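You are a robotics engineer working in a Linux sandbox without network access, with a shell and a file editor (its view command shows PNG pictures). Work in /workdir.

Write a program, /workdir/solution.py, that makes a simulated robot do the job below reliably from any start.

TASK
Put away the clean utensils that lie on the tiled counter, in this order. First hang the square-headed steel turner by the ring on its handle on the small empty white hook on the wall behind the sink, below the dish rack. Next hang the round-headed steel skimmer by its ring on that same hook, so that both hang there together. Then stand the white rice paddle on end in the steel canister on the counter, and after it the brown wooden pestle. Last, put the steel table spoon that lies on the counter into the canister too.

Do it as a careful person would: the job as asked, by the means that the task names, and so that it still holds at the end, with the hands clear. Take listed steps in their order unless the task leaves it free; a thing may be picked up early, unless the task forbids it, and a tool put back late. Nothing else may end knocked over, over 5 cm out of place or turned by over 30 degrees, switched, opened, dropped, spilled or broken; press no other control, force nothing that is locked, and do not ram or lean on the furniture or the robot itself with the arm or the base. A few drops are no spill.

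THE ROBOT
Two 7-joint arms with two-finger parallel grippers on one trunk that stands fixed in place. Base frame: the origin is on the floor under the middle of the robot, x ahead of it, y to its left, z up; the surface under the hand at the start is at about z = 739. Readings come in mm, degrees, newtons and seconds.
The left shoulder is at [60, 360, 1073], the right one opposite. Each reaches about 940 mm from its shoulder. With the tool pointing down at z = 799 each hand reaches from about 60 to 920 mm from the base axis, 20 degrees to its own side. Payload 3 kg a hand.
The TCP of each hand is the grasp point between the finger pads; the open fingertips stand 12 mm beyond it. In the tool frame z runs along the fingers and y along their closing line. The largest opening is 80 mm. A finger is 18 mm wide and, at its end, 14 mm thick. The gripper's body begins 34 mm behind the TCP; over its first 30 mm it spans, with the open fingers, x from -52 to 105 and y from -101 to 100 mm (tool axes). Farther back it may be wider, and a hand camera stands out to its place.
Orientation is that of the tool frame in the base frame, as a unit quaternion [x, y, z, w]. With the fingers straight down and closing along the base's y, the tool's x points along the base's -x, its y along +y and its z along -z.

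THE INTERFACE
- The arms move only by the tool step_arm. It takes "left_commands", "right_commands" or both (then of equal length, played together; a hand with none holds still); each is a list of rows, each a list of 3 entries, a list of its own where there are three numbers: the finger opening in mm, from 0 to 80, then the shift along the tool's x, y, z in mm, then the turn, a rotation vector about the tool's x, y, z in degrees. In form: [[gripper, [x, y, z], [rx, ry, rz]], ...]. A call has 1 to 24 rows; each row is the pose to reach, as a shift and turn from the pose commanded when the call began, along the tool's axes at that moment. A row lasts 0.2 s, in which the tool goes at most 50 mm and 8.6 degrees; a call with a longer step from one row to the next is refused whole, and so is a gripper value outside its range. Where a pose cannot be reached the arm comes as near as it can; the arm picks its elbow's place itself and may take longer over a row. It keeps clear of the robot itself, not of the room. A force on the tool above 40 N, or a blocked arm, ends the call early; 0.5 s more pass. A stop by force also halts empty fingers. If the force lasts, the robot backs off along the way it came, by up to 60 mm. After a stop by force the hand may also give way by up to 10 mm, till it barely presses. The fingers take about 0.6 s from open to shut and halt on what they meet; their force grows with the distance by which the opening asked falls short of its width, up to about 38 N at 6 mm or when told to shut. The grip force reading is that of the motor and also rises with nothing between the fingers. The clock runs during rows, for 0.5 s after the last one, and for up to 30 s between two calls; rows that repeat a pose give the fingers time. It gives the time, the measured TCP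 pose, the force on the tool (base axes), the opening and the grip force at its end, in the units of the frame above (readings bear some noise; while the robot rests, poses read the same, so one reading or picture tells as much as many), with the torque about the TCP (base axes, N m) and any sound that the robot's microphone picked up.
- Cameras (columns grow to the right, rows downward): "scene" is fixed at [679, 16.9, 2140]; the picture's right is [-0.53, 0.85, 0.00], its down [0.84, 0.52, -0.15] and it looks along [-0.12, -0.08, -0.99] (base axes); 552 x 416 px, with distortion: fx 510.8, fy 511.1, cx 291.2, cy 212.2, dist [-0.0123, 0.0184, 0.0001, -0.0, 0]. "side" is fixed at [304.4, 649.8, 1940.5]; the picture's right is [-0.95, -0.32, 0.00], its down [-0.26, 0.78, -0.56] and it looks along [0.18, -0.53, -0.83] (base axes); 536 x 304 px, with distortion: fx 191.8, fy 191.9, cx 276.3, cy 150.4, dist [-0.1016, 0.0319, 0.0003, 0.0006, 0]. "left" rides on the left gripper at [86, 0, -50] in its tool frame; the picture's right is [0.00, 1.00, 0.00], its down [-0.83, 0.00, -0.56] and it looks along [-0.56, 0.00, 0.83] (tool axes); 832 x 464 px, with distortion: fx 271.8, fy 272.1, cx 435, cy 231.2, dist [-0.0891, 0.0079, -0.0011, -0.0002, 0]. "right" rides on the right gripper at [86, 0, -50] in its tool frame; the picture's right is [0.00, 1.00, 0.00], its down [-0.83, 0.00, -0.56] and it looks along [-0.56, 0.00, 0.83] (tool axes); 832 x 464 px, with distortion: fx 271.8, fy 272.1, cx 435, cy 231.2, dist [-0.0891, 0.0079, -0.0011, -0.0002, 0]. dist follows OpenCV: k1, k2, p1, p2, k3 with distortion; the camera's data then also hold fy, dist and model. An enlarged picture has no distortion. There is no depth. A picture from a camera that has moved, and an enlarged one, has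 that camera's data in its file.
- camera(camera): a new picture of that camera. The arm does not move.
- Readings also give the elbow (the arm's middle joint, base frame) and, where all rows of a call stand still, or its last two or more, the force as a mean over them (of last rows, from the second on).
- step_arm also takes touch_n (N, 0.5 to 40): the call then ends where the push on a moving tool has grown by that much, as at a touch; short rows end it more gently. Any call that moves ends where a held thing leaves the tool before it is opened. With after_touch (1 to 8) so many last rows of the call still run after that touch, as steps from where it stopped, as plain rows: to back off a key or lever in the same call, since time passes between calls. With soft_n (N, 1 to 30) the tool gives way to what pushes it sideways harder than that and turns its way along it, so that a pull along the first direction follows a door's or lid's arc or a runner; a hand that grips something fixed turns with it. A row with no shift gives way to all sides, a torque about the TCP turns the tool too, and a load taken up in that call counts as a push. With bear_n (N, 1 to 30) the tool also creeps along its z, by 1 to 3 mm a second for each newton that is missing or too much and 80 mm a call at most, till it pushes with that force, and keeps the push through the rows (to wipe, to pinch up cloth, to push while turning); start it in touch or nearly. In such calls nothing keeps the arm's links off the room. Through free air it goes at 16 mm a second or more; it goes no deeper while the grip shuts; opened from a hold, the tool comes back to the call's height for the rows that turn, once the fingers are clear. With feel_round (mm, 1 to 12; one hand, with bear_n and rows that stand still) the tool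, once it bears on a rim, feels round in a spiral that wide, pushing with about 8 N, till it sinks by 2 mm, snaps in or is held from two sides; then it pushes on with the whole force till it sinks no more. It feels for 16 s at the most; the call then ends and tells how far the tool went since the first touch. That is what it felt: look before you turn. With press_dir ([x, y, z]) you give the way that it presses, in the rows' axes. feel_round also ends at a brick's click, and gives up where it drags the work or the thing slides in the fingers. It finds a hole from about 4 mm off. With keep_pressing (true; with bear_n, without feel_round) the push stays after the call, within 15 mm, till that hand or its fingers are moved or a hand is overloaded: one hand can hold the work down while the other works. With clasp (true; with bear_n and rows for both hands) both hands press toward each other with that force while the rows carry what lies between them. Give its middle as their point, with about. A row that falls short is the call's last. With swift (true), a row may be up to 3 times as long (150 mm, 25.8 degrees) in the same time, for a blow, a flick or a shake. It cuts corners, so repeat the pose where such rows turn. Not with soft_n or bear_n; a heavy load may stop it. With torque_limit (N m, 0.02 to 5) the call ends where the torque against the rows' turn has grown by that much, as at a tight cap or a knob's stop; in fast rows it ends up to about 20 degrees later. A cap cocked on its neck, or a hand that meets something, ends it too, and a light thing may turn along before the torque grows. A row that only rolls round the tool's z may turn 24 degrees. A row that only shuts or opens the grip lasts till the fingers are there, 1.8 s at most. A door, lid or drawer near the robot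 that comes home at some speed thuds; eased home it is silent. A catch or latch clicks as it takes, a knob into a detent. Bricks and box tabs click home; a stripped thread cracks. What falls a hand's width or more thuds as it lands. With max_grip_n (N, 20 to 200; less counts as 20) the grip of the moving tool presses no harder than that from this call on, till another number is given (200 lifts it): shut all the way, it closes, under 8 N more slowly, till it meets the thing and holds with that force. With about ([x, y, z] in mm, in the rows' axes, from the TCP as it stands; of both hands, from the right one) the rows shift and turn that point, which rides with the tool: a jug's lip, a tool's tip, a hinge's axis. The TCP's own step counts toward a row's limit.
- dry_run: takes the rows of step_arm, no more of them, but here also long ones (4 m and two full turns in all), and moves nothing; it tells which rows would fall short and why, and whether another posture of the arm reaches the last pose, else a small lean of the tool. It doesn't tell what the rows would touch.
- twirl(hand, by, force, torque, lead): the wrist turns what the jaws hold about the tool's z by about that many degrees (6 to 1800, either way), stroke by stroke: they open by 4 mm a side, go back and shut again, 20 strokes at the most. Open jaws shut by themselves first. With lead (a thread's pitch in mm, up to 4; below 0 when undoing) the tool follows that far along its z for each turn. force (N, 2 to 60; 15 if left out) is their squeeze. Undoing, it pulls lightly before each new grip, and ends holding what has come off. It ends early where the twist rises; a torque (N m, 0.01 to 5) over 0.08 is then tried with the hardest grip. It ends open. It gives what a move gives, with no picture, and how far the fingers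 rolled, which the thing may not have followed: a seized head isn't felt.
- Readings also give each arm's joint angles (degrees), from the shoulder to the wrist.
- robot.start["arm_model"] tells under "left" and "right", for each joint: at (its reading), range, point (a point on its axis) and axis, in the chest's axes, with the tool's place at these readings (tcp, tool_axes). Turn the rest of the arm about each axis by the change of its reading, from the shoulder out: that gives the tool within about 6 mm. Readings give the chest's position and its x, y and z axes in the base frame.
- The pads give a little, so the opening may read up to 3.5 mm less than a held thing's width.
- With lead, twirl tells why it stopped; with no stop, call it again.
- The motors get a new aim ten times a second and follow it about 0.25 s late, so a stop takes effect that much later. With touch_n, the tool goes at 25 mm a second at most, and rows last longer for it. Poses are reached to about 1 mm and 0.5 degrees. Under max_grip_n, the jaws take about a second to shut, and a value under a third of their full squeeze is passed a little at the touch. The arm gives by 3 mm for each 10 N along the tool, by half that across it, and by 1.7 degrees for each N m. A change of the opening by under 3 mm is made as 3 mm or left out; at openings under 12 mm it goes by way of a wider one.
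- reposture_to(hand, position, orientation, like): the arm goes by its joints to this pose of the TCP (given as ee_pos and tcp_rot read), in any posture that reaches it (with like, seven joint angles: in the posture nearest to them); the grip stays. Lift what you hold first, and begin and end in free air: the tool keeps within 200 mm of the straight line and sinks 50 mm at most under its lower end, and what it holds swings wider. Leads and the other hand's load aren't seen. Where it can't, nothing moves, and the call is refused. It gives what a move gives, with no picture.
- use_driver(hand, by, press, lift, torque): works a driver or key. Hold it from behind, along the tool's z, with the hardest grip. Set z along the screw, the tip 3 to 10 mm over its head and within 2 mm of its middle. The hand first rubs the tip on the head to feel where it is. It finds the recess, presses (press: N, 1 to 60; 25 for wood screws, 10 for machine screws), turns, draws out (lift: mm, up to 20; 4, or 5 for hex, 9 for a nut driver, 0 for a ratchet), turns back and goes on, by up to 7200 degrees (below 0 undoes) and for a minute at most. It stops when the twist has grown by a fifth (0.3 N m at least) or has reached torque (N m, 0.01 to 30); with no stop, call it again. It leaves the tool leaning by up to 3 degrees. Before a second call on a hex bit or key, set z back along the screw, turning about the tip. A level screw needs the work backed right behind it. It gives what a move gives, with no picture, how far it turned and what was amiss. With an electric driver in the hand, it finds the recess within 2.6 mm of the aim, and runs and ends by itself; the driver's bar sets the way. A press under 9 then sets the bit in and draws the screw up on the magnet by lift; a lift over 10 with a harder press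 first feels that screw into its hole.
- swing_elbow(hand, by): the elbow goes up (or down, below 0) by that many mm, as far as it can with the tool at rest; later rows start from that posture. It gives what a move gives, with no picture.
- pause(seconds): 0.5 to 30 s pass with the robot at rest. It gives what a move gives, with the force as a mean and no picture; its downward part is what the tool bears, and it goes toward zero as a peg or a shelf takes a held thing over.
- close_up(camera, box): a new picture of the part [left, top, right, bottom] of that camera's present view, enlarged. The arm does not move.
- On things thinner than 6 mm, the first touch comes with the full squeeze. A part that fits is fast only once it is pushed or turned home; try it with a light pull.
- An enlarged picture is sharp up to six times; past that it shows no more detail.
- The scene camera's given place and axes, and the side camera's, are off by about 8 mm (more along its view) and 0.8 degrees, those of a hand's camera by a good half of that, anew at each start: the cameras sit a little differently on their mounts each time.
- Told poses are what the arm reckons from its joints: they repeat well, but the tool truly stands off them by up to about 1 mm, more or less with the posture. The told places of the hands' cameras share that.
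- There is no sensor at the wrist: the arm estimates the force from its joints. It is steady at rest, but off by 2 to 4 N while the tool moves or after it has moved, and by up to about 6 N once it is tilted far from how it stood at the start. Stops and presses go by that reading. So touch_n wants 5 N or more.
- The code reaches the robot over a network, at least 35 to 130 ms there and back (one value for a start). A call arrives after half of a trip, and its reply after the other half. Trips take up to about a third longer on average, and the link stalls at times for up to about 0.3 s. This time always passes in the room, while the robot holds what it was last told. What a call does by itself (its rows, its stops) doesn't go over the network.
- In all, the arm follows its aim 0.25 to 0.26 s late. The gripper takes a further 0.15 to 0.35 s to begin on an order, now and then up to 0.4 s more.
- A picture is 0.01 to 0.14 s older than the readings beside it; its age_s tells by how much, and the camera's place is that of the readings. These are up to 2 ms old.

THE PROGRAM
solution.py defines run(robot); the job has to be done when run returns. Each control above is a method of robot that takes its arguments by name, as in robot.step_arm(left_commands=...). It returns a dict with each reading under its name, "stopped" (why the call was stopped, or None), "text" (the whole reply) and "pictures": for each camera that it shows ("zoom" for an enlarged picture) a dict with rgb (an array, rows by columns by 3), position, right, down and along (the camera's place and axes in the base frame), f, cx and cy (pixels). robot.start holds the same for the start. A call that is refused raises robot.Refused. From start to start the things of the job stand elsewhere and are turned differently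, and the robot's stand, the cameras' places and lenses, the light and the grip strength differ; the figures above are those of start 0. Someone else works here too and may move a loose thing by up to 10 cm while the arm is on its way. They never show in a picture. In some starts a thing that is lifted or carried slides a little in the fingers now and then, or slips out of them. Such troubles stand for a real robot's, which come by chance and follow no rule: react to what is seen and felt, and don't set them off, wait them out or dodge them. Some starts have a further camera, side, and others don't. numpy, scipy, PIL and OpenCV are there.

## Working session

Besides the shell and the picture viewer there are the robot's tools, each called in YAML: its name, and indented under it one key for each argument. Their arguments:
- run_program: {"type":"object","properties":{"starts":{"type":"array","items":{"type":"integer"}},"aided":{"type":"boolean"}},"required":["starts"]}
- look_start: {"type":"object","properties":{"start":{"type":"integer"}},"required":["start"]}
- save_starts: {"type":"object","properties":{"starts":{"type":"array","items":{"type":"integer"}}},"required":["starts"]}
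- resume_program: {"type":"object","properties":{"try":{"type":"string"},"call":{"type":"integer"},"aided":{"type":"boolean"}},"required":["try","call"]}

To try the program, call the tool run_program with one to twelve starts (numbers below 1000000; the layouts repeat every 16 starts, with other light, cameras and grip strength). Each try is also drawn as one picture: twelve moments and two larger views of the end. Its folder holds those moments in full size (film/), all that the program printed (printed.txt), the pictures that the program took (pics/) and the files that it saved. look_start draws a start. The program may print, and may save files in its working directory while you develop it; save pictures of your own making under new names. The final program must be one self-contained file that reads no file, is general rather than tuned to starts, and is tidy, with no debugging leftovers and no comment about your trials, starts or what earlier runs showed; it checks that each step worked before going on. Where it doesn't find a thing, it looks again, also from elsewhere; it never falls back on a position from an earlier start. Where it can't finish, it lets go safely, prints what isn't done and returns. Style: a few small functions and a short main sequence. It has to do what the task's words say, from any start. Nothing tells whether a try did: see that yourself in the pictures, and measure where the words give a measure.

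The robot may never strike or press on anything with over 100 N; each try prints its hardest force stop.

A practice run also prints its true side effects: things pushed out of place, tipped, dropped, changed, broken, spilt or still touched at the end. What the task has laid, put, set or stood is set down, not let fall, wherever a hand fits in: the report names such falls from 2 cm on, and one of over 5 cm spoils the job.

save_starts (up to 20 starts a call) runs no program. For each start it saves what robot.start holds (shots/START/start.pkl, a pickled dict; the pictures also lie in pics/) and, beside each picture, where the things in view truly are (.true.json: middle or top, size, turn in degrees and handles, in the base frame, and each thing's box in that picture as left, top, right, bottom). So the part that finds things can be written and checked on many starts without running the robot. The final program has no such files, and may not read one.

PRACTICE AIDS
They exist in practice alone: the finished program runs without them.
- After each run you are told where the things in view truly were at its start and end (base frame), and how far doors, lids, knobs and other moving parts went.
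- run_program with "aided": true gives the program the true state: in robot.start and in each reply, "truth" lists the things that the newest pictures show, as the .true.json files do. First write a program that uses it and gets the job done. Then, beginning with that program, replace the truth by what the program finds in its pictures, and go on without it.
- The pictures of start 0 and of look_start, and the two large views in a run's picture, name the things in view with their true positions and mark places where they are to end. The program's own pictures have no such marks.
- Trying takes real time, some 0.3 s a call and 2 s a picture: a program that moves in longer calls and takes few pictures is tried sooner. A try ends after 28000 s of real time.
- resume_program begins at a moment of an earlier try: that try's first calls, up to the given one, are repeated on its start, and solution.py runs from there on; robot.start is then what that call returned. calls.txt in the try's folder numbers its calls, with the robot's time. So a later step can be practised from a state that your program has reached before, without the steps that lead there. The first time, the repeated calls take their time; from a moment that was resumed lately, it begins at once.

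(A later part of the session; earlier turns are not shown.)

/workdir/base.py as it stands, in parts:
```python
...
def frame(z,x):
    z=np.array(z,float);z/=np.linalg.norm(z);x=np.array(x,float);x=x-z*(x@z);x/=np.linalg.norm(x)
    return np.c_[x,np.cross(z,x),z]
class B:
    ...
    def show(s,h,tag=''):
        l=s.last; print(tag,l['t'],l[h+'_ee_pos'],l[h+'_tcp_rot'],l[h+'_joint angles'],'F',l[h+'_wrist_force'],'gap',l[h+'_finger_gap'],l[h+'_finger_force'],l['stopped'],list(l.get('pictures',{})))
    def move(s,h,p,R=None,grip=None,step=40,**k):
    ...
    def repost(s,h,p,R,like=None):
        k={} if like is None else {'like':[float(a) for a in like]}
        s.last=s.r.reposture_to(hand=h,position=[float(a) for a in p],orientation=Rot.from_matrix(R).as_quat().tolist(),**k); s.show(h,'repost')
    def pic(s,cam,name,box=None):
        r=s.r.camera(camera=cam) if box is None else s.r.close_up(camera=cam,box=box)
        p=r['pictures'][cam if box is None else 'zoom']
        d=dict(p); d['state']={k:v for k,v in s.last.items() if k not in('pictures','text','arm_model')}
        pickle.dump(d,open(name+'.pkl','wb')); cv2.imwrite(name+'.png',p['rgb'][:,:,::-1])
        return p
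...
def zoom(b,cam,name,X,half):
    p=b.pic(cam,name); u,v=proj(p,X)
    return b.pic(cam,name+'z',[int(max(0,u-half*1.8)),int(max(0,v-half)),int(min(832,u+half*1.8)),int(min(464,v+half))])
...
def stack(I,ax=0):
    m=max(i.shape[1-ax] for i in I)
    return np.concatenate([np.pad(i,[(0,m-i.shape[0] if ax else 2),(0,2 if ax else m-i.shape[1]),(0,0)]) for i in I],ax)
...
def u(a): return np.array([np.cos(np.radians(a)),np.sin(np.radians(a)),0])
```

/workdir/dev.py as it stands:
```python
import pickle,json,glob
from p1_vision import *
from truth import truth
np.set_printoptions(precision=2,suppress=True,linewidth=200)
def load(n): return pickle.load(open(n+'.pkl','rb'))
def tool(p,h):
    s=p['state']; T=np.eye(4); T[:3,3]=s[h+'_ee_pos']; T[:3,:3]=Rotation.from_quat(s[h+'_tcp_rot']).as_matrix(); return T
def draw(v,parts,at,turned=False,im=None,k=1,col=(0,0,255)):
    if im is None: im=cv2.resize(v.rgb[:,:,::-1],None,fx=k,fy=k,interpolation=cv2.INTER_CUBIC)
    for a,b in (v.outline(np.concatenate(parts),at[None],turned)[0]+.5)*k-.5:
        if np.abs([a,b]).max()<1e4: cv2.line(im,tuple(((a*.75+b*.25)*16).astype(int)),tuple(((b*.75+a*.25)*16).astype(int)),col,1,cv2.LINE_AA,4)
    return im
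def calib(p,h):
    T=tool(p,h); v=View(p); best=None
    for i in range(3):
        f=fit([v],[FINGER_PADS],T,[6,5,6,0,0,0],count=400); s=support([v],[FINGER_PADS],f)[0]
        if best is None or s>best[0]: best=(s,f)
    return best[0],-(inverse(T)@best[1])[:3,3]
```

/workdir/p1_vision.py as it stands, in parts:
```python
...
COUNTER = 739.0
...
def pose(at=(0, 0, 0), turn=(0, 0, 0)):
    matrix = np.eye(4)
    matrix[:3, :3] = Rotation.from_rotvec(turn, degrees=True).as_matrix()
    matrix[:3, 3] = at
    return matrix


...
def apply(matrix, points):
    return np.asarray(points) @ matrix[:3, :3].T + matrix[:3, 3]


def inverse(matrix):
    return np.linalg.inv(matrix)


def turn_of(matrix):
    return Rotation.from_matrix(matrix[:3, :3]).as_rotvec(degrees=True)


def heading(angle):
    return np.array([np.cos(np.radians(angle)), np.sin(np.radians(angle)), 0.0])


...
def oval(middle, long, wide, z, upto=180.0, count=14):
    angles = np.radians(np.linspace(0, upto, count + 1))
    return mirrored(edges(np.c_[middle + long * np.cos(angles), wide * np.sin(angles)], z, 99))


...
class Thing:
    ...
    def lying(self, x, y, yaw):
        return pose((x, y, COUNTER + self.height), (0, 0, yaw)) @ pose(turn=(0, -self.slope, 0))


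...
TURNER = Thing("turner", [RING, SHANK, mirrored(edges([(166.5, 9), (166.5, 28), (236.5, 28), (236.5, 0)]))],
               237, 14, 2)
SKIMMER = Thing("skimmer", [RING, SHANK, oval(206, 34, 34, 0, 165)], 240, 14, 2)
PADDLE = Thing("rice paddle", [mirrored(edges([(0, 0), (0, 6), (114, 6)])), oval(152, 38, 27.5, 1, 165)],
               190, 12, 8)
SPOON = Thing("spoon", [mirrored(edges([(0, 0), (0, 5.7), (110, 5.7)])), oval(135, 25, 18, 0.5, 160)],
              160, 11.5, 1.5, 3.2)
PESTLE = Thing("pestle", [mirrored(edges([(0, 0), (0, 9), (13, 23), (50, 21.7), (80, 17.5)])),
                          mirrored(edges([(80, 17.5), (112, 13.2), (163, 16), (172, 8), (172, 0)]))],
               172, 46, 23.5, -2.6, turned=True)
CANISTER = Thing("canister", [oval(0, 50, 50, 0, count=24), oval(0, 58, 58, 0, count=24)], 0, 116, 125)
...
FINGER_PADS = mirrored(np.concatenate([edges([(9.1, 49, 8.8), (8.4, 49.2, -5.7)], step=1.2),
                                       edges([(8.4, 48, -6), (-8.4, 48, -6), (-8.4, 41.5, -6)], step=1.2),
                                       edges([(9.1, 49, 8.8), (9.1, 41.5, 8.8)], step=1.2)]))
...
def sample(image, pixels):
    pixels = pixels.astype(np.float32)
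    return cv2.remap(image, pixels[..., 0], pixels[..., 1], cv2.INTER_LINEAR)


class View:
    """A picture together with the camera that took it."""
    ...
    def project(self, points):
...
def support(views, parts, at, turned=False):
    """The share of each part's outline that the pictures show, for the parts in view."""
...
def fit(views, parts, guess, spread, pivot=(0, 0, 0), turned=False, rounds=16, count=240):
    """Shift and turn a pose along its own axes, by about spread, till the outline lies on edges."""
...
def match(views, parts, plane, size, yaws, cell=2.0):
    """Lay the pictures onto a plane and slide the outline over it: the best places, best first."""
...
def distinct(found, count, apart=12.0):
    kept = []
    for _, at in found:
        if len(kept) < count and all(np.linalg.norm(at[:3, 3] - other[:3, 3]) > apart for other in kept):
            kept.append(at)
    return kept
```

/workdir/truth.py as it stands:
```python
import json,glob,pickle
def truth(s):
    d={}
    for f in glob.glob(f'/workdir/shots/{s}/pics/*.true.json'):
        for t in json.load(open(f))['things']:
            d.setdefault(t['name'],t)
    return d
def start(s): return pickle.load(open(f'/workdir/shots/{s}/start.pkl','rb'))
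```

```bash
cd /workdir; cat >> p1_vision.py <<'E'


def mount_error(picture, tool):
    """Where a hand's camera truly sits, judged by the open fingers in its picture (tool axes)."""
    view, sight = View(picture), tool[:3, :3].T @ picture["along"]
    fits = [fit([view], [FINGER_PADS], tool @ pose(depth * sight), [4, 4, 4, 0, 0, 0], count=400)
            for depth in (0, -8, 8, -16, 16)]
    shares = [support([view], [FINGER_PADS], at)[0] for at in fits]
    return -(inverse(tool) @ fits[np.argmax(shares)])[:3, 3] if max(shares) > 0.7 else None


def locate(views, thing, corner, size):
    """The best place for a thing's outline in a part of the counter, and how well it shows there."""
    plane = pose((*corner, COUNTER + thing.height + 2))
    yaws = [0] if thing is CANISTER else np.arange(0, 360, 2.0)
    best = 0.0, None
    for at in distinct(match(views, thing.parts, plane, size, yaws), 5):
        at = settle(views, thing, thing.lying(*at[:2, 3], turn_of(at)[2]), 3)
        best = max(best, (likeness(views, thing, at), at), key=lambda entry: entry[0])
    return best


def settle(views, thing, guess, reach):
    """Fit a thing that rests on the counter."""
    level = pose(guess[:3, 3], (0, 0, yaw_of(guess)))
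    parts = [apply(inverse(level) @ guess, part) for part in thing.parts]
    spread = [reach, reach, 0, 0, 0, 0.4 * reach if thing.length else 0]
    level = fit(views, parts, level, spread, (thing.length / 2, 0, 0), thing.turned)
    return thing.lying(*level[:2, 3], yaw_of(level))


def yaw_of(matrix):
    return np.degrees(np.arctan2(matrix[1, 0], matrix[0, 0]))


def likeness(views, thing, at):
    shares = np.nan_to_num(support(views, thing.parts, at, thing.turned))
    return (shares.mean() + shares.min()) / 2
E
cat > t2.py <<'E'
from dev import *
import time,sys
def true_pose(s,th):
    t=truth(s%16)[{'turner':'steel turner','skimmer':'steel skimmer','spoon':'table spoon','canister':'steel canister'}.get(th.name,th.name)]
    c=np.array(t['centre']); 
    if th is CANISTER: return th.lying(c[0],c[1],0)
    yaw={'turner':0,'skimmer':0,'pestle':13.6}.get(th.name,t['yaw'])
    o=c-heading(yaw)*((th.length-10.8)/2 if th in(TURNER,SKIMMER) else th.length/2)
    return th.lying(o[0],o[1],yaw)
if __name__=='__main__':
  for d in sorted(glob.glob('runs/005_start*')):
    s=int(d.split('start')[1]); hk=np.array(truth(s%16)['white hook']['top'])
    for h,things in (('right',[TURNER,SKIMMER,CANISTER]),('left',[PADDLE,SPOON,PESTLE,CANISTER])):
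        p=load(f'{d}/s{h[0]}'); T=tool(p,h); e=mount_error(p,T); c=T[:3,:3]@e
        for n in ('','z'):
          v=View(load(f'{d}/s{h[0]}{n}'),c); out=[]
          for th in things:
            t=time.time(); sc,at=locate([v],th,(hk[0]-540,hk[1]+(280 if h=='right' else 500)),(500,560 if h=='right' else 720)); tp=true_pose(s,th)
            out.append('%s %.2f (%.0f %.0f %.0f)'%(th.name[:6],sc,*(at-tp)[:2,3],(yaw_of(at)-yaw_of(tp)+180)%360-180))
          print(s,h[0],n or ' ',e.round(0),*out,'%.1fs'%(time.time()-t))
E
python3 t2.py
```

```text
17 r   [2. 2. 5.] turner 0.56 (3 -3 -0) skimme 0.62 (1 -2 -1) canist 0.54 (35 -351 0) 0.3s
17 r z [2. 2. 5.] turner 0.61 (3 -2 -1) skimme 0.65 (2 -3 -0) canist 0.28 (-155 30 0) 0.3s
17 l   [-9.  3.  9.] rice p 0.82 (-1 -4 -1) spoon 0.78 (92 -74 -92) pestle 0.74 (165 49 -172) canist 0.63 (1 271 0) 0.2s
17 l z [-9.  3.  9.] rice p 0.82 (0 -3 -1) spoon 0.59 (215 -51 96) pestle 0.92 (-4 -7 1) canist 0.23 (-270 122 0) 0.3s
18 r   [-3. -2.  3.] turner 0.62 (-2 -0 -0) skimme 0.65 (0 0 -0) canist 0.47 (-6 2 0) 0.3s
18 r z [-3. -2.  3.] turner 0.75 (-1 0 0) skimme 0.73 (-1 0 -0) canist 0.38 (-90 -60 0) 0.3s
18 l   [-1.  0.  4.] rice p 0.79 (-2 -2 -0) spoon 0.74 (89 -102 -47) pestle 0.84 (6 -4 2) canist 0.57 (-6 -5 0) 0.3s
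18 l z [-1.  0.  4.] rice p 0.84 (-1 -2 0) spoon 0.71 (91 -103 -46) pestle 0.77 (-3 -5 1) canist 0.48 (-68 303 0) 0.3s
20 r   [-2.  4.  6.] turner 0.68 (3 -1 -1) skimme 0.57 (2 -2 -0) canist 0.65 (-3 -1 0) 0.2s
20 r z [-2.  4.  6.] turner 0.82 (5 -0 -1) skimme 0.69 (3 -2 -0) canist 0.87 (-3 -0 0) 0.3s
20 l   [-9. -0.  8.] rice p 0.71 (-4 -0 0) spoon 0.67 (131 -70 -36) pestle 0.91 (-2 -3 2) canist 0.73 (-9 -1 0) 0.3s
20 l z [-9. -0.  8.] rice p 0.77 (-4 -0 0) spoon 0.69 (133 -70 -36) pestle 0.86 (2 -2 2) canist 0.69 (-9 -1 0) 0.3s
25 r   [-2.  2.  6.] turner 0.62 (3 0 -1) skimme 0.55 (2 -1 -0) canist 0.52 (45 -356 0) 0.3s
25 r z [-2.  2.  6.] turner 0.66 (3 -0 -0) skimme 0.66 (2 -1 0) canist 0.25 (-150 35 0) 0.2s
25 l   [-4.  2.  5.] rice p 0.71 (-2 -1 0) spoon 0.75 (42 -153 -103) pestle 0.79 (6 -1 2) canist 0.67 (-3 5 0) 0.4s
25 l z [-4.  2.  5.] rice p 0.79 (-2 -1 0) spoon 0.68 (-10 -6 -1) pestle 0.91 (-7 -4 1) canist 0.24 (-256 -20 0) 0.2s
26 r   [ 3. -0. -5.] turner 0.64 (1 2 -0) skimme 0.59 (-1 0 0) canist 0.57 (2 5 0) 0.3s
26 r z [ 3. -0. -5.] turner 0.73 (2 2 0) skimme 0.68 (-0 1 0) canist 0.53 (-5 6 0) 0.3s
26 l   [1. 2. 5.] rice p 0.85 (-5 -2 -1) spoon 0.76 (154 -115 -28) pestle 0.77 (-9 -6 1) canist 0.68 (-5 4 0) 0.3s
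26 l z [1. 2. 5.] rice p 0.93 (-5 -1 -1) spoon 0.73 (155 -114 -28) pestle 0.76 (-8 -6 1) canist 0.61 (-8 -4 0) 0.3s
30 r   [ 8.  2. -4.] turner 0.70 (2 0 -0) skimme 0.61 (2 -130 0) canist 0.65 (-2 5 0) 0.3s
30 r z [ 8.  2. -4.] turner 0.85 (4 2 -1) skimme 0.70 (3 1 -0) canist 0.74 (-1 6 0) 0.2s
30 l   [ 3. -2.  4.] rice p 0.80 (0 -3 1) spoon 0.71 (-43 -85 -160) pestle 0.89 (8 -3 2) canist 0.54 (2 262 0) 0.2s
30 l z [ 3. -2.  4.] rice p 0.89 (1 -3 1) spoon 0.71 (-41 -85 -160) pestle 0.86 (9 -2 2) canist 0.66 (-2 -5 0) 0.3s
```

```bash
cd /workdir; python3 - <<'E'
from dev import *
from t2 import true_pose
import base
r='runs/004_start0/'
def V(n,h,e):
    p=load(r+n); return View(p,tool(p,h)[:3,:3]@e)
p=load(r+'spo'); eL=mount_error(p,tool(p,'left')); p=load('runs/002_start0/a0'); eR=mount_error(p,tool(p,'right')); print(eL,eR)
def rect(v,at,xr,yr,s):
    A,B=np.meshgrid(np.arange(*xr,s),np.arange(*yr,s)); return sample(v.rgb[:,:,::-1],v.project(apply(at,np.stack([A,B,A*0],-1))))
I=[]
for n,th in (('pad',PADDLE),('spoz',SPOON),('pesz',PESTLE),('canz',CANISTER),('can',CANISTER)):
    v=V(n,'left',eL); tp=true_pose(0,th); at=settle([v],th,tp,3); print(n,(inverse(tp)@at)[:3,3],yaw_of(at)-yaw_of(tp),support([v],th.parts,at,th.turned))
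    if th is CANISTER: at=tp
    s=.25; xr=(-10,200) if th.length else (-70,70); yr=(-32,32) if th.length else (-70,70)
    a=rect(v,at,xr,yr,s)
    for P in np.concatenate(th.parts).mean(1): cv2.circle(a,(int((P[0]-xr[0])/s),int((P[1]-yr[0])/s)),1,(0,0,255),-1)
    I.append(a)
cv2.imwrite('v/m.png',base.stack([base.stack(I[:3]),I[3]],1))
E
```

```text
[  3.89  -4.84 -10.68] [-2.14 -2.1   3.95]
pad [-0.86  0.57  0.  ] -0.17200994016522486 [0.97 0.92]
spoz [-0.04  0.19  0.  ] 0.34926180173626875 [0.89 0.82]
pesz [-1.7  -2.   -0.08] 1.2879304400901859 [0.98 0.78]
canz [-4.24 -4.47  0.  ] 0.0 [0.62 0.32]
can [-4.91 -3.4   0.  ] 0.0 [0.39 0.58]
```

View /workdir/v/m.png

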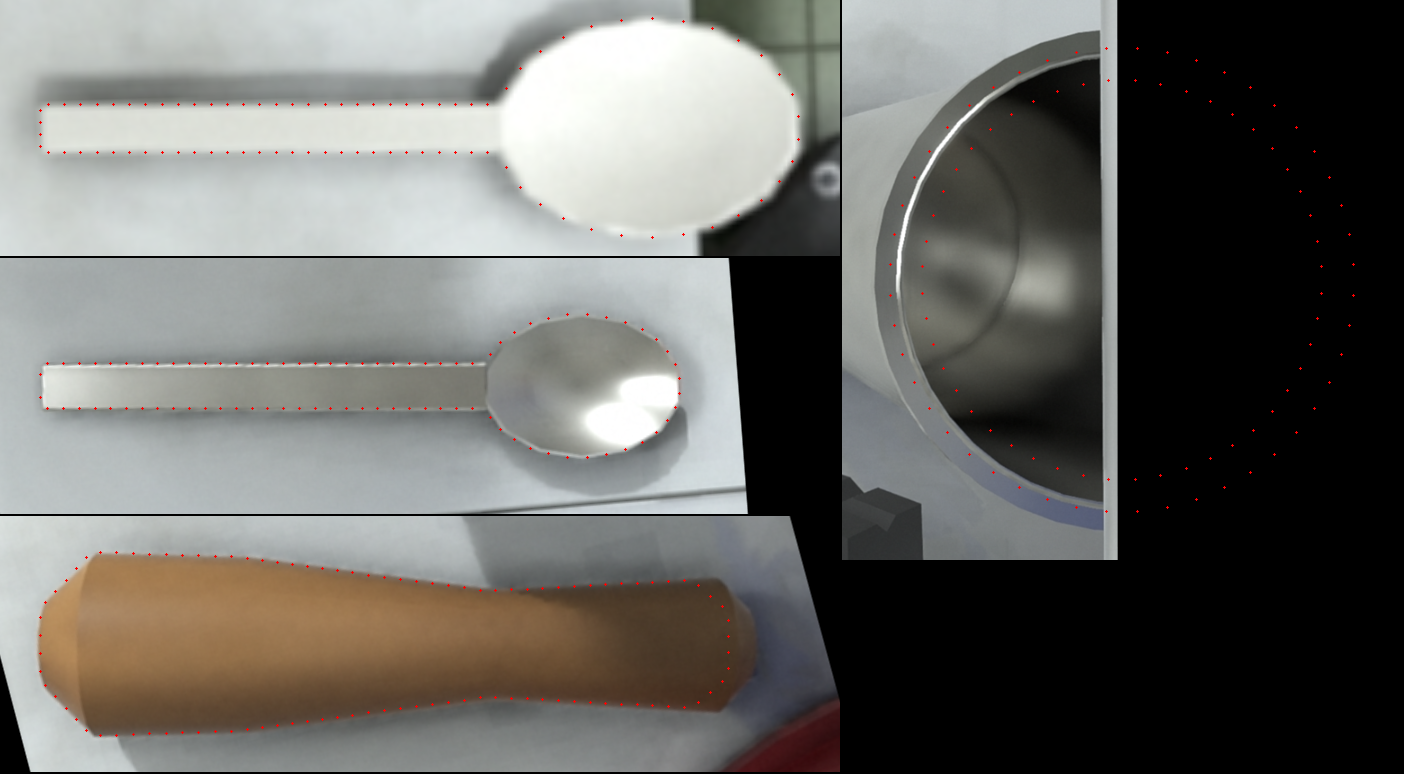

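```bash
cd /workdir; python3 - <<'E'
from dev import *
from t2 import true_pose
import base
def V(n,h,e):
    p=load(n); return View(p,tool(p,h)[:3,:3]@e)
def rect(v,at,xr,yr,s):
    A,B=np.meshgrid(np.arange(*xr,s),np.arange(*yr,s)); return sample(v.rgb[:,:,::-1],v.project(apply(at,np.stack([A,B,A*0],-1))))
I=[]
for s in (20,30,26):
    d=f'runs/005_start{s}/'; vs=[]
    for h in('left','right'):
        p=load(d+'s'+h[0]); vs.append(V(d+'s'+h[0]+'z',h,mount_error(p,tool(p,h))))
    tp=true_pose(s,CANISTER)
    res=[]
    for r in np.arange(52,66,1.):
        parts=[oval(0,r,r,0,count=24)]; f=fit(vs,parts,tp,[2,2,2,0,0,0]); res.append('%d:%.2f%s'%(r,support(vs,parts,f)[0],(f-tp)[:3,3].round(0)))
    print(s,*res)
eR=np.array([-2.14,-2.1,3.95])
W=np.eye(4); W[:3,:3]=np.array([[0,0,-1],[0,-1,0],[-1,0,0]]).T; W[:3,3]=[888,-454,1175]; print(np.linalg.det(W))
vs=[V('runs/003_start0/'+n,'right',eR) for n in('h0','h1','h2','h3')]
for v in vs[:1]+vs[3:]:
    a=rect(v,W,(-65,20),(-40,40),.16); 
    for g in range(-60,20,10): a[::4,int((g+65)/.16)]=(0,0,255) if g else (0,255,0)
    for g in range(-30,40,10): a[int((g+40)/.16),::4]=(0,0,255) if g else (0,255,0)
    I.append(a)
cv2.imwrite('v/m.png',np.hstack(I))
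P={n:V('runs/003_start0/'+n+'z','right',eR) for n in ['h0','h1','h2','h3']}
from scipy.optimize import least_squares
def tri(obs):
    r=least_squares(lambda X:np.ravel([(P[n].project(X)-np.array(uv)*832/700)/P[n].focal[0]*150 for n,uv in obs.items()]),[870,-454,1175.]); return r.x,np.abs(r.fun).max().round(2)
print('tip',tri({'h0':(375,61),'h1':(180,11),'h2':(113,53)}))
print('corner',tri({'h1':(285,235),'h2':(257,228)}))
print('back',tri({'h1':(481,205),'h2':(520,206)}))
print('padL',tri({'h0':(144,259),'h1':(200,275),'h2':(322,261),'h3':(104,345)}))
print('padR',tri({'h0':(595,262),'h3':(646,346)}))
E
```

```text
20 52:0.79[-9.  2.  2.] 53:0.81[-8.  2.  1.] 54:0.86[-6.  3.  1.] 55:0.89[-4.  2. -0.] 56:0.91[-3.  2. -0.] 57:0.90[-2.  1.  0.] 58:0.88[-1.  1.  0.] 59:0.86[ 1.  2. -0.] 60:0.82[-2. -2.  0.] 61:0.85[ 1. -2. -0.] 62:0.82[ 1. -3.  0.] 63:0.77[ 3. -3. -0.] 64:0.75[ 5. -3. -1.] 65:0.79[ 6. -1. -3.]
30 52:0.77[-2.  2.  1.] 53:0.85[-3. -2.  3.] 54:0.93[-1. -1.  2.] 55:0.98[ 0. -1.  2.] 56:0.98[ 2. -0.  2.] 57:0.97[ 3. -0.  2.] 58:0.94[ 4. -1.  2.] 59:0.87[-0.  4.  2.] 60:0.87[1. 4. 1.] 61:0.81[-2. -1.  2.] 62:0.89[-0. -1.  2.] 63:0.92[ 1. -1.  2.] 64:0.89[ 3. -0.  2.] 65:0.83[ 4. -0.  1.]
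26 52:0.59[-5.  3.  1.] 53:0.71[-6.  1.  2.] 54:0.91[-5.  0.  2.] 55:0.94[-4. -0.  2.] 56:0.92[-3. -0.  2.] 57:0.90[-1.  0.  1.] 58:0.87[-4.  1.  5.] 59:0.85[ 0. -2.  1.] 60:0.86[ 3.  0. -2.] 61:0.78[ 4.  0. -3.] 62:0.82[-3. -1. -1.] 63:0.82[-3. -0.  0.] 64:0.79[-2. -0.  0.] 65:0.66[ 1. -3. -4.]
1.0
tip (array([ 856.31, -453.76, 1188.1 ]), np.float64(1.06))
corner (array([ 864.79, -451.36, 1171.89]), np.float64(0.06))
back (array([ 890.19, -452.24, 1174.36]), np.float64(0.03))
padL (array([ 891.46, -422.97, 1167.17]), np.float64(0.96))
padR (array([ 891.18, -485.3 , 1166.67]), np.float64(0.13))
```

View /workdir/v/m.png

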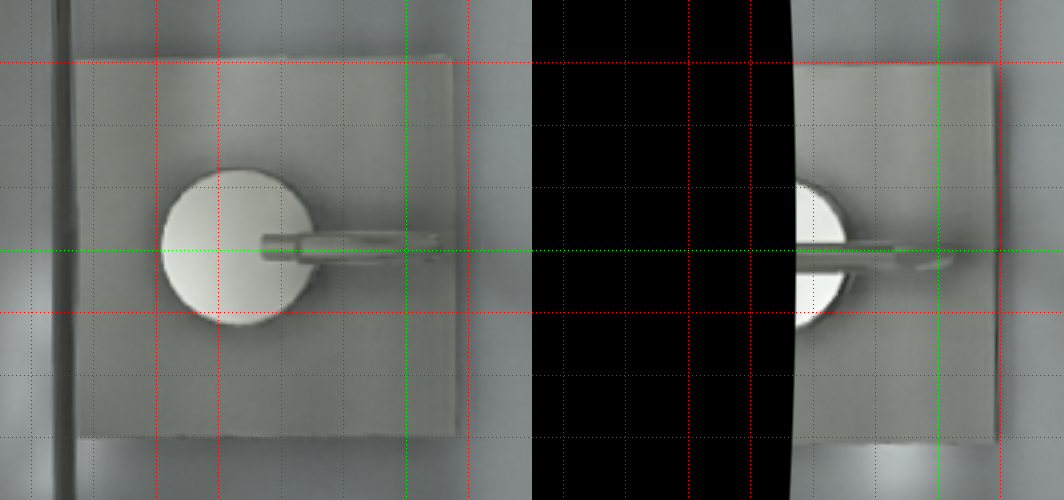

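```bash
cd /workdir
sed -i 's/l=s.last; print(tag,/l=s.last; print(file=open("log.txt","a"),*(tag,/; s/list(l.get(.pictures.,{})))$/))/' base.py; grep -n "def show" -A1 base.py
cat base.py > solution.py; cat >> solution.py <<'E'
def run(robot):
    b=B(robot); D=frame([0,0,-1],[-1,0,0]); H=[888,-454,1197]
    r=robot.dry_run(left_commands=[[80,[0,0,300],[0,0,150]],[80,[0,0,300],[0,0,170]]]); print({k:v for k,v in r.items() if k!='pictures'})
    r=robot.dry_run(left_commands=[[80,[0,0,300],[0,0,-100]],[80,[0,0,300],[0,0,-200]]]); print(r['text'])
    r=robot.dry_run(left_commands=[[80,[-600,0,300],[0,0,0]]]); print(r['text'])
    b.move('right',[430,-300,1060],D); b.pic('right','cal')
    a=np.radians(20); R=Rot.from_euler('z',8,degrees=True).as_matrix()@frame([np.cos(a),0,np.sin(a)],[0,0,1])
    b.repost('right',[540,-454,1110],R,[-90,68,88,135,140,48,-42])
    for i,(x,y,z,hf) in enumerate([(810,-454,1110,80),(810,-385,1130,80),(810,-530,1130,80),(820,-600,1120,75),(800,-454,1160,75),(790,-340,1130,70)]):
        b.move('right',[x,y,z],R); zoom(b,'right',f'k{i}',H,hf)
    b.move('right',[540,-454,1110],R)
    a=np.radians(40)
    for name,o,yaw,s,zc,op in (('spoon',[413.2,574.4],4,14,None,30),('pestle',[559.4,392.8],13.6,27,763,76)):
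        d=u(yaw); G=frame(d*np.sin(a)-[0,0,np.cos(a)],d); g=np.array([*o,739+15])+d*s
        if zc: g[2]=zc
        if name=='spoon':
            b.move('left',[420,450,1000],D); b.move('left',[420,450,950],frame([0,0,-1],[0,1,0]))
        b.move('left',g+[0,0,70],G,grip=op)
        if zc: b.move('left',g,G,step=10)
        else:
            b.move('left',g+[0,0,10],G); b.move('left',g-[0,0,6],G,step=1.5,touch_n=6)
        b.move('left',b.pose('left')[0],G,grip=0); b.pic('left',name+'0')
        b.move('left',g+[0,0,150],G,step=20); b.pic('left',name+'1')
        b.move('left',g+[0,0,3],G,step=20); b.move('left',g+[0,0,3],G,grip=op); b.move('left',g+[0,0,150],G)
E
```

```text
10:    def show(s,h,tag=''):
11-        l=s.last; print(file=open("log.txt","a"),*(tag,l['t'],l[h+'_ee_pos'],l[h+'_tcp_rot'],l[h+'_joint angles'],'F',l[h+'_wrist_force'],'gap',l[h+'_finger_gap'],l[h+'_finger_force'],l['stopped'],))
```

run_program:
  starts: [0]
  aided: true

```text
start 0: the program ran to its end; ended at 55 s after 46 calls; force stops 0; side effects: none; picture: runs/006_start0/film.png
truly, at the start (base frame, mm): steel turner middle [561.0, -30.0, 741.0], turned -90.0 degrees; white hook top [871.0, -454.0, 1175.0], turned -90.0 degrees; steel skimmer middle [563.0, 100.0, 741.0], turned -90.0 degrees; rice paddle middle [465.0, 229.0, 744.0], turned -178.0 degrees; rack pot top [684.0, 267.0, 743.0], turned 25.0 degrees; pestle middle [643.0, 413.0, 759.0], turned -90.0 degrees; table spoon middle [493.0, 580.0, 741.0], turned 4.0 degrees; steel canister middle [684.0, 267.0, 802.0], turned 25.0 degrees; rice bowl middle [760.0, -185.0, 1379.0], turned -90.0 degrees; rice bowl middle [760.0, -249.0, 1379.0], turned -90.0 degrees; steel dipper middle [852.0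, 212.0, 1262.0], turned 0.0 degrees; rice bowl middle [760.0, -313.0, 1379.0], turned -90.0 degrees; hand towel middle [866.0, 485.0, 1158.0], its own corners [[851.0, 550.0, 1059.0], [864.0, 418.0, 1107.0], [875.0, 428.0, 1069.0], [885.0, 546.0, 1107.0]], 17% lying open; rice bowl middle [760.0, -377.0, 1379.0], turned -90.0 degrees; hand towel middle [862.0, 119.0, 1187.0], its own corners [[839.0, 165.0, 1139.0], [856.0, 54.0, 1051.0], [866.0, 122.0, 1367.0], [882.0, 164.0, 1130.0]], 19% lying open; tea cup middle [800.0, -173.0, 1603.0], turned -90.0 degrees
truly, at the end (base frame, mm): steel turner middle [561.0, -30.0, 741.0], turned -90.0 degrees; white hook top [871.0, -454.0, 1175.0], turned -90.0 degrees; steel skimmer middle [563.0, 100.0, 741.0], turned -90.0 degrees; rice paddle middle [465.0, 229.0, 744.0], turned -178.0 degrees; rack pot top [684.0, 267.0, 743.0], turned 25.0 degrees; pestle middle [645.0, 415.0, 759.0], turned -90.0 degrees; table spoon middle [493.0, 580.0, 741.0], turned 4.0 degrees; steel canister middle [684.0, 267.0, 802.0], turned 25.0 degrees; plastic colander middle [766.0, 570.0, 774.0], turned -90.0 degrees; small cup middle [720.0, -442.0, 1353.0], turned 110.0 degrees; kitchen tap spout middle [786.0, -260.0, 976.0], turned to 0.0 degrees (shut -45.0, open 25.0); rice bowl middle [760.0, -377.0, 1379.0], turned -90.0 degrees; rice bowl middle [760.0, -313.0, 1379.0], turned -90.0 degrees; patterned bowl middle [743.0, -637.0, 1363.0], turned -90.0 degrees; hand towel middle [866.0, 485.0, 1158.0], its own corners [[851.0, 550.0, 1059.0], [864.0, 418.0, 1107.0], [875.0, 428.0, 1069.0], [885.0, 546.0, 1107.0]], 17% lying open; bag of garlic middle [789.0, 672.0, 1160.0], turned -90.0 degrees
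truly, parts that move: kitchen tap spout turns from -45 (shut) to 25 (open) degrees: 0 at the start, 0 to 0 on the way, 0 at the end; kitchen tap lever turns from 0 (shut) to 50 (open) degrees: 0 at the start, 0 to 0 on the way, 0 at the end
 paddle', 'centre': [465.0, 229.0, 744.0], 'size': [190.0, 55.0, 10.0], 'yaw': -178.0, 'tilt': 0, 'foot_top_z': [739.0, 749.0]}, {'name': 'rack pot', 'top': [684.0, 267.0, 743.0], 'size': [79.0, 79.0], 'yaw': 25.0}, {'name': 'pestle', 'centre': [643.0, 413.0, 759.0], 'size': [46.0, 46.0, 172.0], 'yaw': -90.0, 'tilt': 92, 'foot_top_z': [729.0, 789.0], 'handles': [[676.0, 421.0, 758.0]]}, {'name': 'table spoon', 'centre': [493.0, 580.0, 741.0], 'size': [160.0, 36.0, 10.0], 'yaw': 4.0, 'tilt': 3, 'foot_top_z': [732.0, 751.0]}, {'name': 'steel canister', 'centre': [684.0, 267.0, 802.0], 'size': [116.0, 116.0, 125.0], 'yaw': 25.0, 'tilt': 0, 'foot_top_z': [739.0, 864.0]}, {'name': 'rice bowl', 'centre': [760.0, -185.0, 1379.0], 'size': [112.0, 107.0, 56.0], 'yaw': -90.0, 'tilt': 86, 'foot_top_z': [1321.0, 1437.0]}, {'name': 'rice bowl', 'centre': [760.0, -249.0, 1379.0], 'size': [112.0, 107.0, 56.0], 'yaw': -90.0, 'tilt': 86, 'foot_top_z': [1321.0, 1437.0]}, {'name': 'steel dipper', 'centre': [852.0, 212.0, 1262.0], 'size': [256.0, 99.0, 139.0], 'yaw': 0.0, 'tilt': 56, 'foot_top_z': [1117.0, 1406.0]}, {'name': 'rice bowl', 'centre': [760.0, -313.0, 1379.0], 'size': [112.0, 107.0, 56.0], 'yaw': -90.0, 'tilt': 86, 'foot_top_z': [1321.0, 1437.0]}, {'name': 'hand towel', 'centre': [866.0, 485.0, 1158.0], 'corners': [[881.0, 435.0, 1073.0], [885.0, 546.0, 1107.0], [844.0, 544.0, 1063.0], [864.0, 418.0, 1107.0]], 'top_z': 1361.0, 'own_corners': [[851.0, 550.0, 1059.0], [864.0, 418.0, 1107.0], [875.0, 428.0, 1069.0], [885.0, 546.0, 1107.0]], 'lies_open':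 0.17}, {'name': 'rice bowl', 'centre': [760.0, -377.0, 1379.0], 'size': [112.0, 107.0, 56.0], 'yaw': -90.0, 'tilt': 86, 'foot_top_z': [1321.0, 1437.0]}, {'name': 'hand towel', 'centre': [862.0, 119.0, 1187.0], 'corners': [[858.0, 56.0, 1079.0], [875.0, 171.0, 1128.0], [823.0, 155.0, 1140.0], [848.0, 48.0, 1066.0]], 'top_z': 1367.0, 'own_corners': [[839.0, 165.0, 1139.0], [856.0, 54.0, 1051.0], [866.0, 122.0, 1367.0], [882.0, 164.0, 1130.0]], 'lies_open': 0.19}, {'name': 'tea cup', 'centre': [800.0, -173.0, 1603.0], 'size': [60.0, 57.0, 51.0], 'yaw': -90.0, 'tilt': 180, 'foot_top_z': [1578.0, 1629.0]}]}
left hand would fall short: row 2 (row 2: joint 2, 7 at its end (1 is at the shoulder); short by 1.0 mm and 29.0 degrees; another posture of the arm reaches the last pose)
left hand would fall short: row 1 (row 1: the arm is stretched; short by 392.0 mm and 0.0 degrees; no clear posture reaches the last pose from here)
```

```bash
cd /workdir && ls && ls runs runs/006_start0 && cat runs/006_start0/log.txt
```

```text
base.py
dev.py
kin.py
mont.py
p1_vision.py
pics
runs
shots
solution.py
start0
t1.py
t2.py
truth.py
v
runs:
002_start0
003_start0
004_start0
005_start17
005_start18
005_start20
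005_start25
005_start26
005_start30
006_start0

runs/006_start0:
cal.pkl
cal.png
calls.txt
film
film.png
k0.pkl
k0.png
k0z.pkl
k0z.png
k1.pkl
k1.png
k1z.pkl
k1z.png
k2.pkl
k2.png
k2z.pkl
k2z.png
k3.pkl
k3.png
k3z.pkl
k3z.png
k4.pkl
k4.png
k4z.pkl
k4z.png
k5.pkl
k5.png
k5z.pkl
k5z.png
log.txt
pestle0.pkl
pestle0.png
pestle1.pkl
pestle1.png
pics
printed.txt
solution.py
spoon0.pkl
spoon0.png
spoon1.pkl
spoon1.png
move 2.6 [430.0, -300.6, 1059.9] [-0.001, 1.0, 0.002, 0.0] [17.5, -30.4, -8.1, 150.1, -4.5, 60.0, 12.7] F [0.4, -0.3, 0.1] gap 79.9 0.1 None
repost 8.2 [539.7, -454.4, 1110.4] [0.572, 0.039, 0.818, -0.057] [-124.2, 70.1, 96.5, 154.7, 136.4, 41.2, -32.8] F [0.8, 1.5, -2.0] gap 79.9 0.0 None
move 10.2 [810.0, -452.5, 1109.4] [0.571, 0.04, 0.818, -0.059] [-73.3, 67.3, 79.6, 104.1, 137.3, 39.1, -28.0] F [0.0, 0.9, -1.5] gap 79.9 0.0 None
move 11.4 [810.4, -386.2, 1129.6] [0.575, 0.04, 0.815, -0.056] [-69.3, 64.8, 80.9, 106.4, 147.5, 41.9, -36.3] F [0.5, 0.1, -1.6] gap 79.9 0.1 None
move 13.0 [810.3, -528.8, 1130.6] [0.57, 0.044, 0.819, -0.058] [-77.1, 66.9, 81.0, 98.9, 127.8, 33.3, -16.9] F [1.0, 1.6, -2.0] gap 79.9 0.1 None
move 14.2 [819.1, -600.3, 1119.4] [0.571, 0.039, 0.818, -0.057] [-76.8, 69.0, 79.2, 91.5, 116.2, 30.9, -5.2] F [0.2, 1.8, -1.4] gap 79.9 0.1 None
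move 15.8 [801.5, -454.9, 1160.2] [0.573, 0.037, 0.817, -0.055] [-76.0, 63.1, 83.8, 104.7, 143.0, 36.0, -29.0] F [0.7, 0.5, -1.6] gap 79.9 0.1 None
move 17.3 [789.2, -340.2, 1129.9] [0.573, 0.039, 0.817, -0.058] [-69.1, 63.2, 81.6, 112.6, 152.4, 47.4, -40.6] F [0.2, -0.4, -1.1] gap 79.9 0.1 None
move 19.5 [540.7, -453.7, 1111.2] [0.574, 0.04, 0.816, -0.058] [-124.2, 69.5, 97.0, 154.6, 136.7, 41.1, -32.3] F [0.1, 1.0, -1.9] gap 79.9 0.0 None
move 22.1 [419.2, 449.5, 1000.2] [0.0, 1.0, -0.001, 0.0] [-1.8, -26.4, -12.6, 156.2, -7.2, 49.9, -8.5] F [-1.5, 0.0, 2.2] gap 79.9 0.0 None
move 25.0 [420.5, 450.5, 950.5] [0.707, 0.707, -0.001, -0.001] [13.8, -21.7, -30.1, 158.7, -16.3, 41.7, -92.1] F [0.1, -1.1, 1.2] gap 79.9 0.0 None
move 29.4 [427.0, 575.5, 824.1] [0.939, 0.032, 0.343, -0.012] [52.2, -62.7, -116.0, 148.1, -137.7, 19.6, -124.9] F [-1.6, 0.1, 0.4] gap 30.0 0.1 None
move 30.4 [427.3, 574.9, 763.6] [0.938, 0.033, 0.344, -0.014] [55.7, -72.0, -124.0, 143.3, -147.9, 22.7, -123.6] F [-1.9, 1.4, 1.6] gap 30.0 0.1 None
move 32.9 [426.8, 576.2, 754.0] [0.94, 0.034, 0.339, -0.011] [56.1, -73.2, -125.0, 142.4, -147.7, 23.1, -124.8] F [-2.0, 0.5, 1.5] gap 30.0 0.0 stopped in row 10 (left hand): the force on the tool changed by as much as was asked; the commanded pose now lies on the row's line, as far along as the tool got
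move 34.2 [426.7, 576.2, 754.0] [0.938, 0.034, 0.343, -0.013] [55.7, -73.7, -125.0, 142.5, -148.6, 23.2, -124.7] F [-2.0, 0.1, 0.5] gap 10.8 38.2 None
move 36.5 [428.4, 575.1, 903.2] [0.939, 0.031, 0.342, -0.012] [46.0, -46.6, -103.3, 152.1, -120.8, 10.2, -127.4] F [-1.2, -0.4, -0.4] gap 10.8 37.6 None
move 38.8 [426.1, 575.1, 757.5] [0.939, 0.03, 0.342, -0.012] [56.0, -72.5, -124.8, 142.8, -148.1, 22.6, -124.3] F [-1.4, -1.3, 0.8] gap 10.8 37.6 None
move 40.1 [427.5, 575.9, 757.2] [0.938, 0.036, 0.344, -0.01] [55.9, -72.9, -124.7, 142.6, -148.1, 22.6, -124.0] F [-2.3, -0.9, 0.7] gap 29.7 0.1 None
move 41.5 [427.6, 575.4, 903.3] [0.94, 0.032, 0.339, -0.012] [46.0, -45.7, -103.1, 152.2, -119.7, 9.8, -127.7] F [0.0, -0.4, -0.9] gap 29.7 0.1 None
move 43.5 [586.6, 398.4, 832.8] [0.933, 0.112, 0.339, -0.042] [91.7, -70.6, -106.9, 141.1, -135.8, 54.2, -92.1] F [-1.8, 0.9, 0.8] gap 75.6 0.0 None
move 45.5 [585.1, 399.0, 763.1] [0.933, 0.112, 0.339, -0.042] [96.3, -75.7, -116.0, 136.7, -146.0, 53.6, -88.2] F [-1.7, 0.3, 1.2] gap 75.6 0.1 None
move 47.5 [585.1, 399.0, 764.0] [0.933, 0.111, 0.342, -0.037] [96.0, -75.7, -116.0, 136.7, -146.2, 52.8, -88.3] F [-2.0, 0.6, 1.1] gap 44.8 37.6 None
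move 49.8 [585.8, 399.1, 912.5] [0.934, 0.11, 0.339, -0.041] [85.8, -65.7, -95.3, 144.0, -122.6, 53.8, -97.9] F [-1.3, -0.9, -1.4] gap 44.8 37.4 None
move 52.1 [585.5, 399.0, 765.5] [0.933, 0.109, 0.34, -0.04] [96.1, -75.4, -115.8, 136.8, -145.5, 53.2, -88.7] F [-1.2, 0.5, -1.2] gap 44.8 37.7 None
move 53.4 [586.3, 399.8, 767.0] [0.933, 0.113, 0.339, -0.042] [96.2, -75.3, -115.6, 136.8, -145.1, 53.6, -88.4] F [-0.8, 0.3, 0.8] gap 75.9 0.1 None
move 54.8 [584.8, 399.1, 913.3] [0.933, 0.114, 0.338, -0.042] [85.7, -65.4, -95.1, 144.2, -122.3, 54.1, -97.4] F [-1.3, -1.1, 0.6] gap 75.9 0.0 None
```

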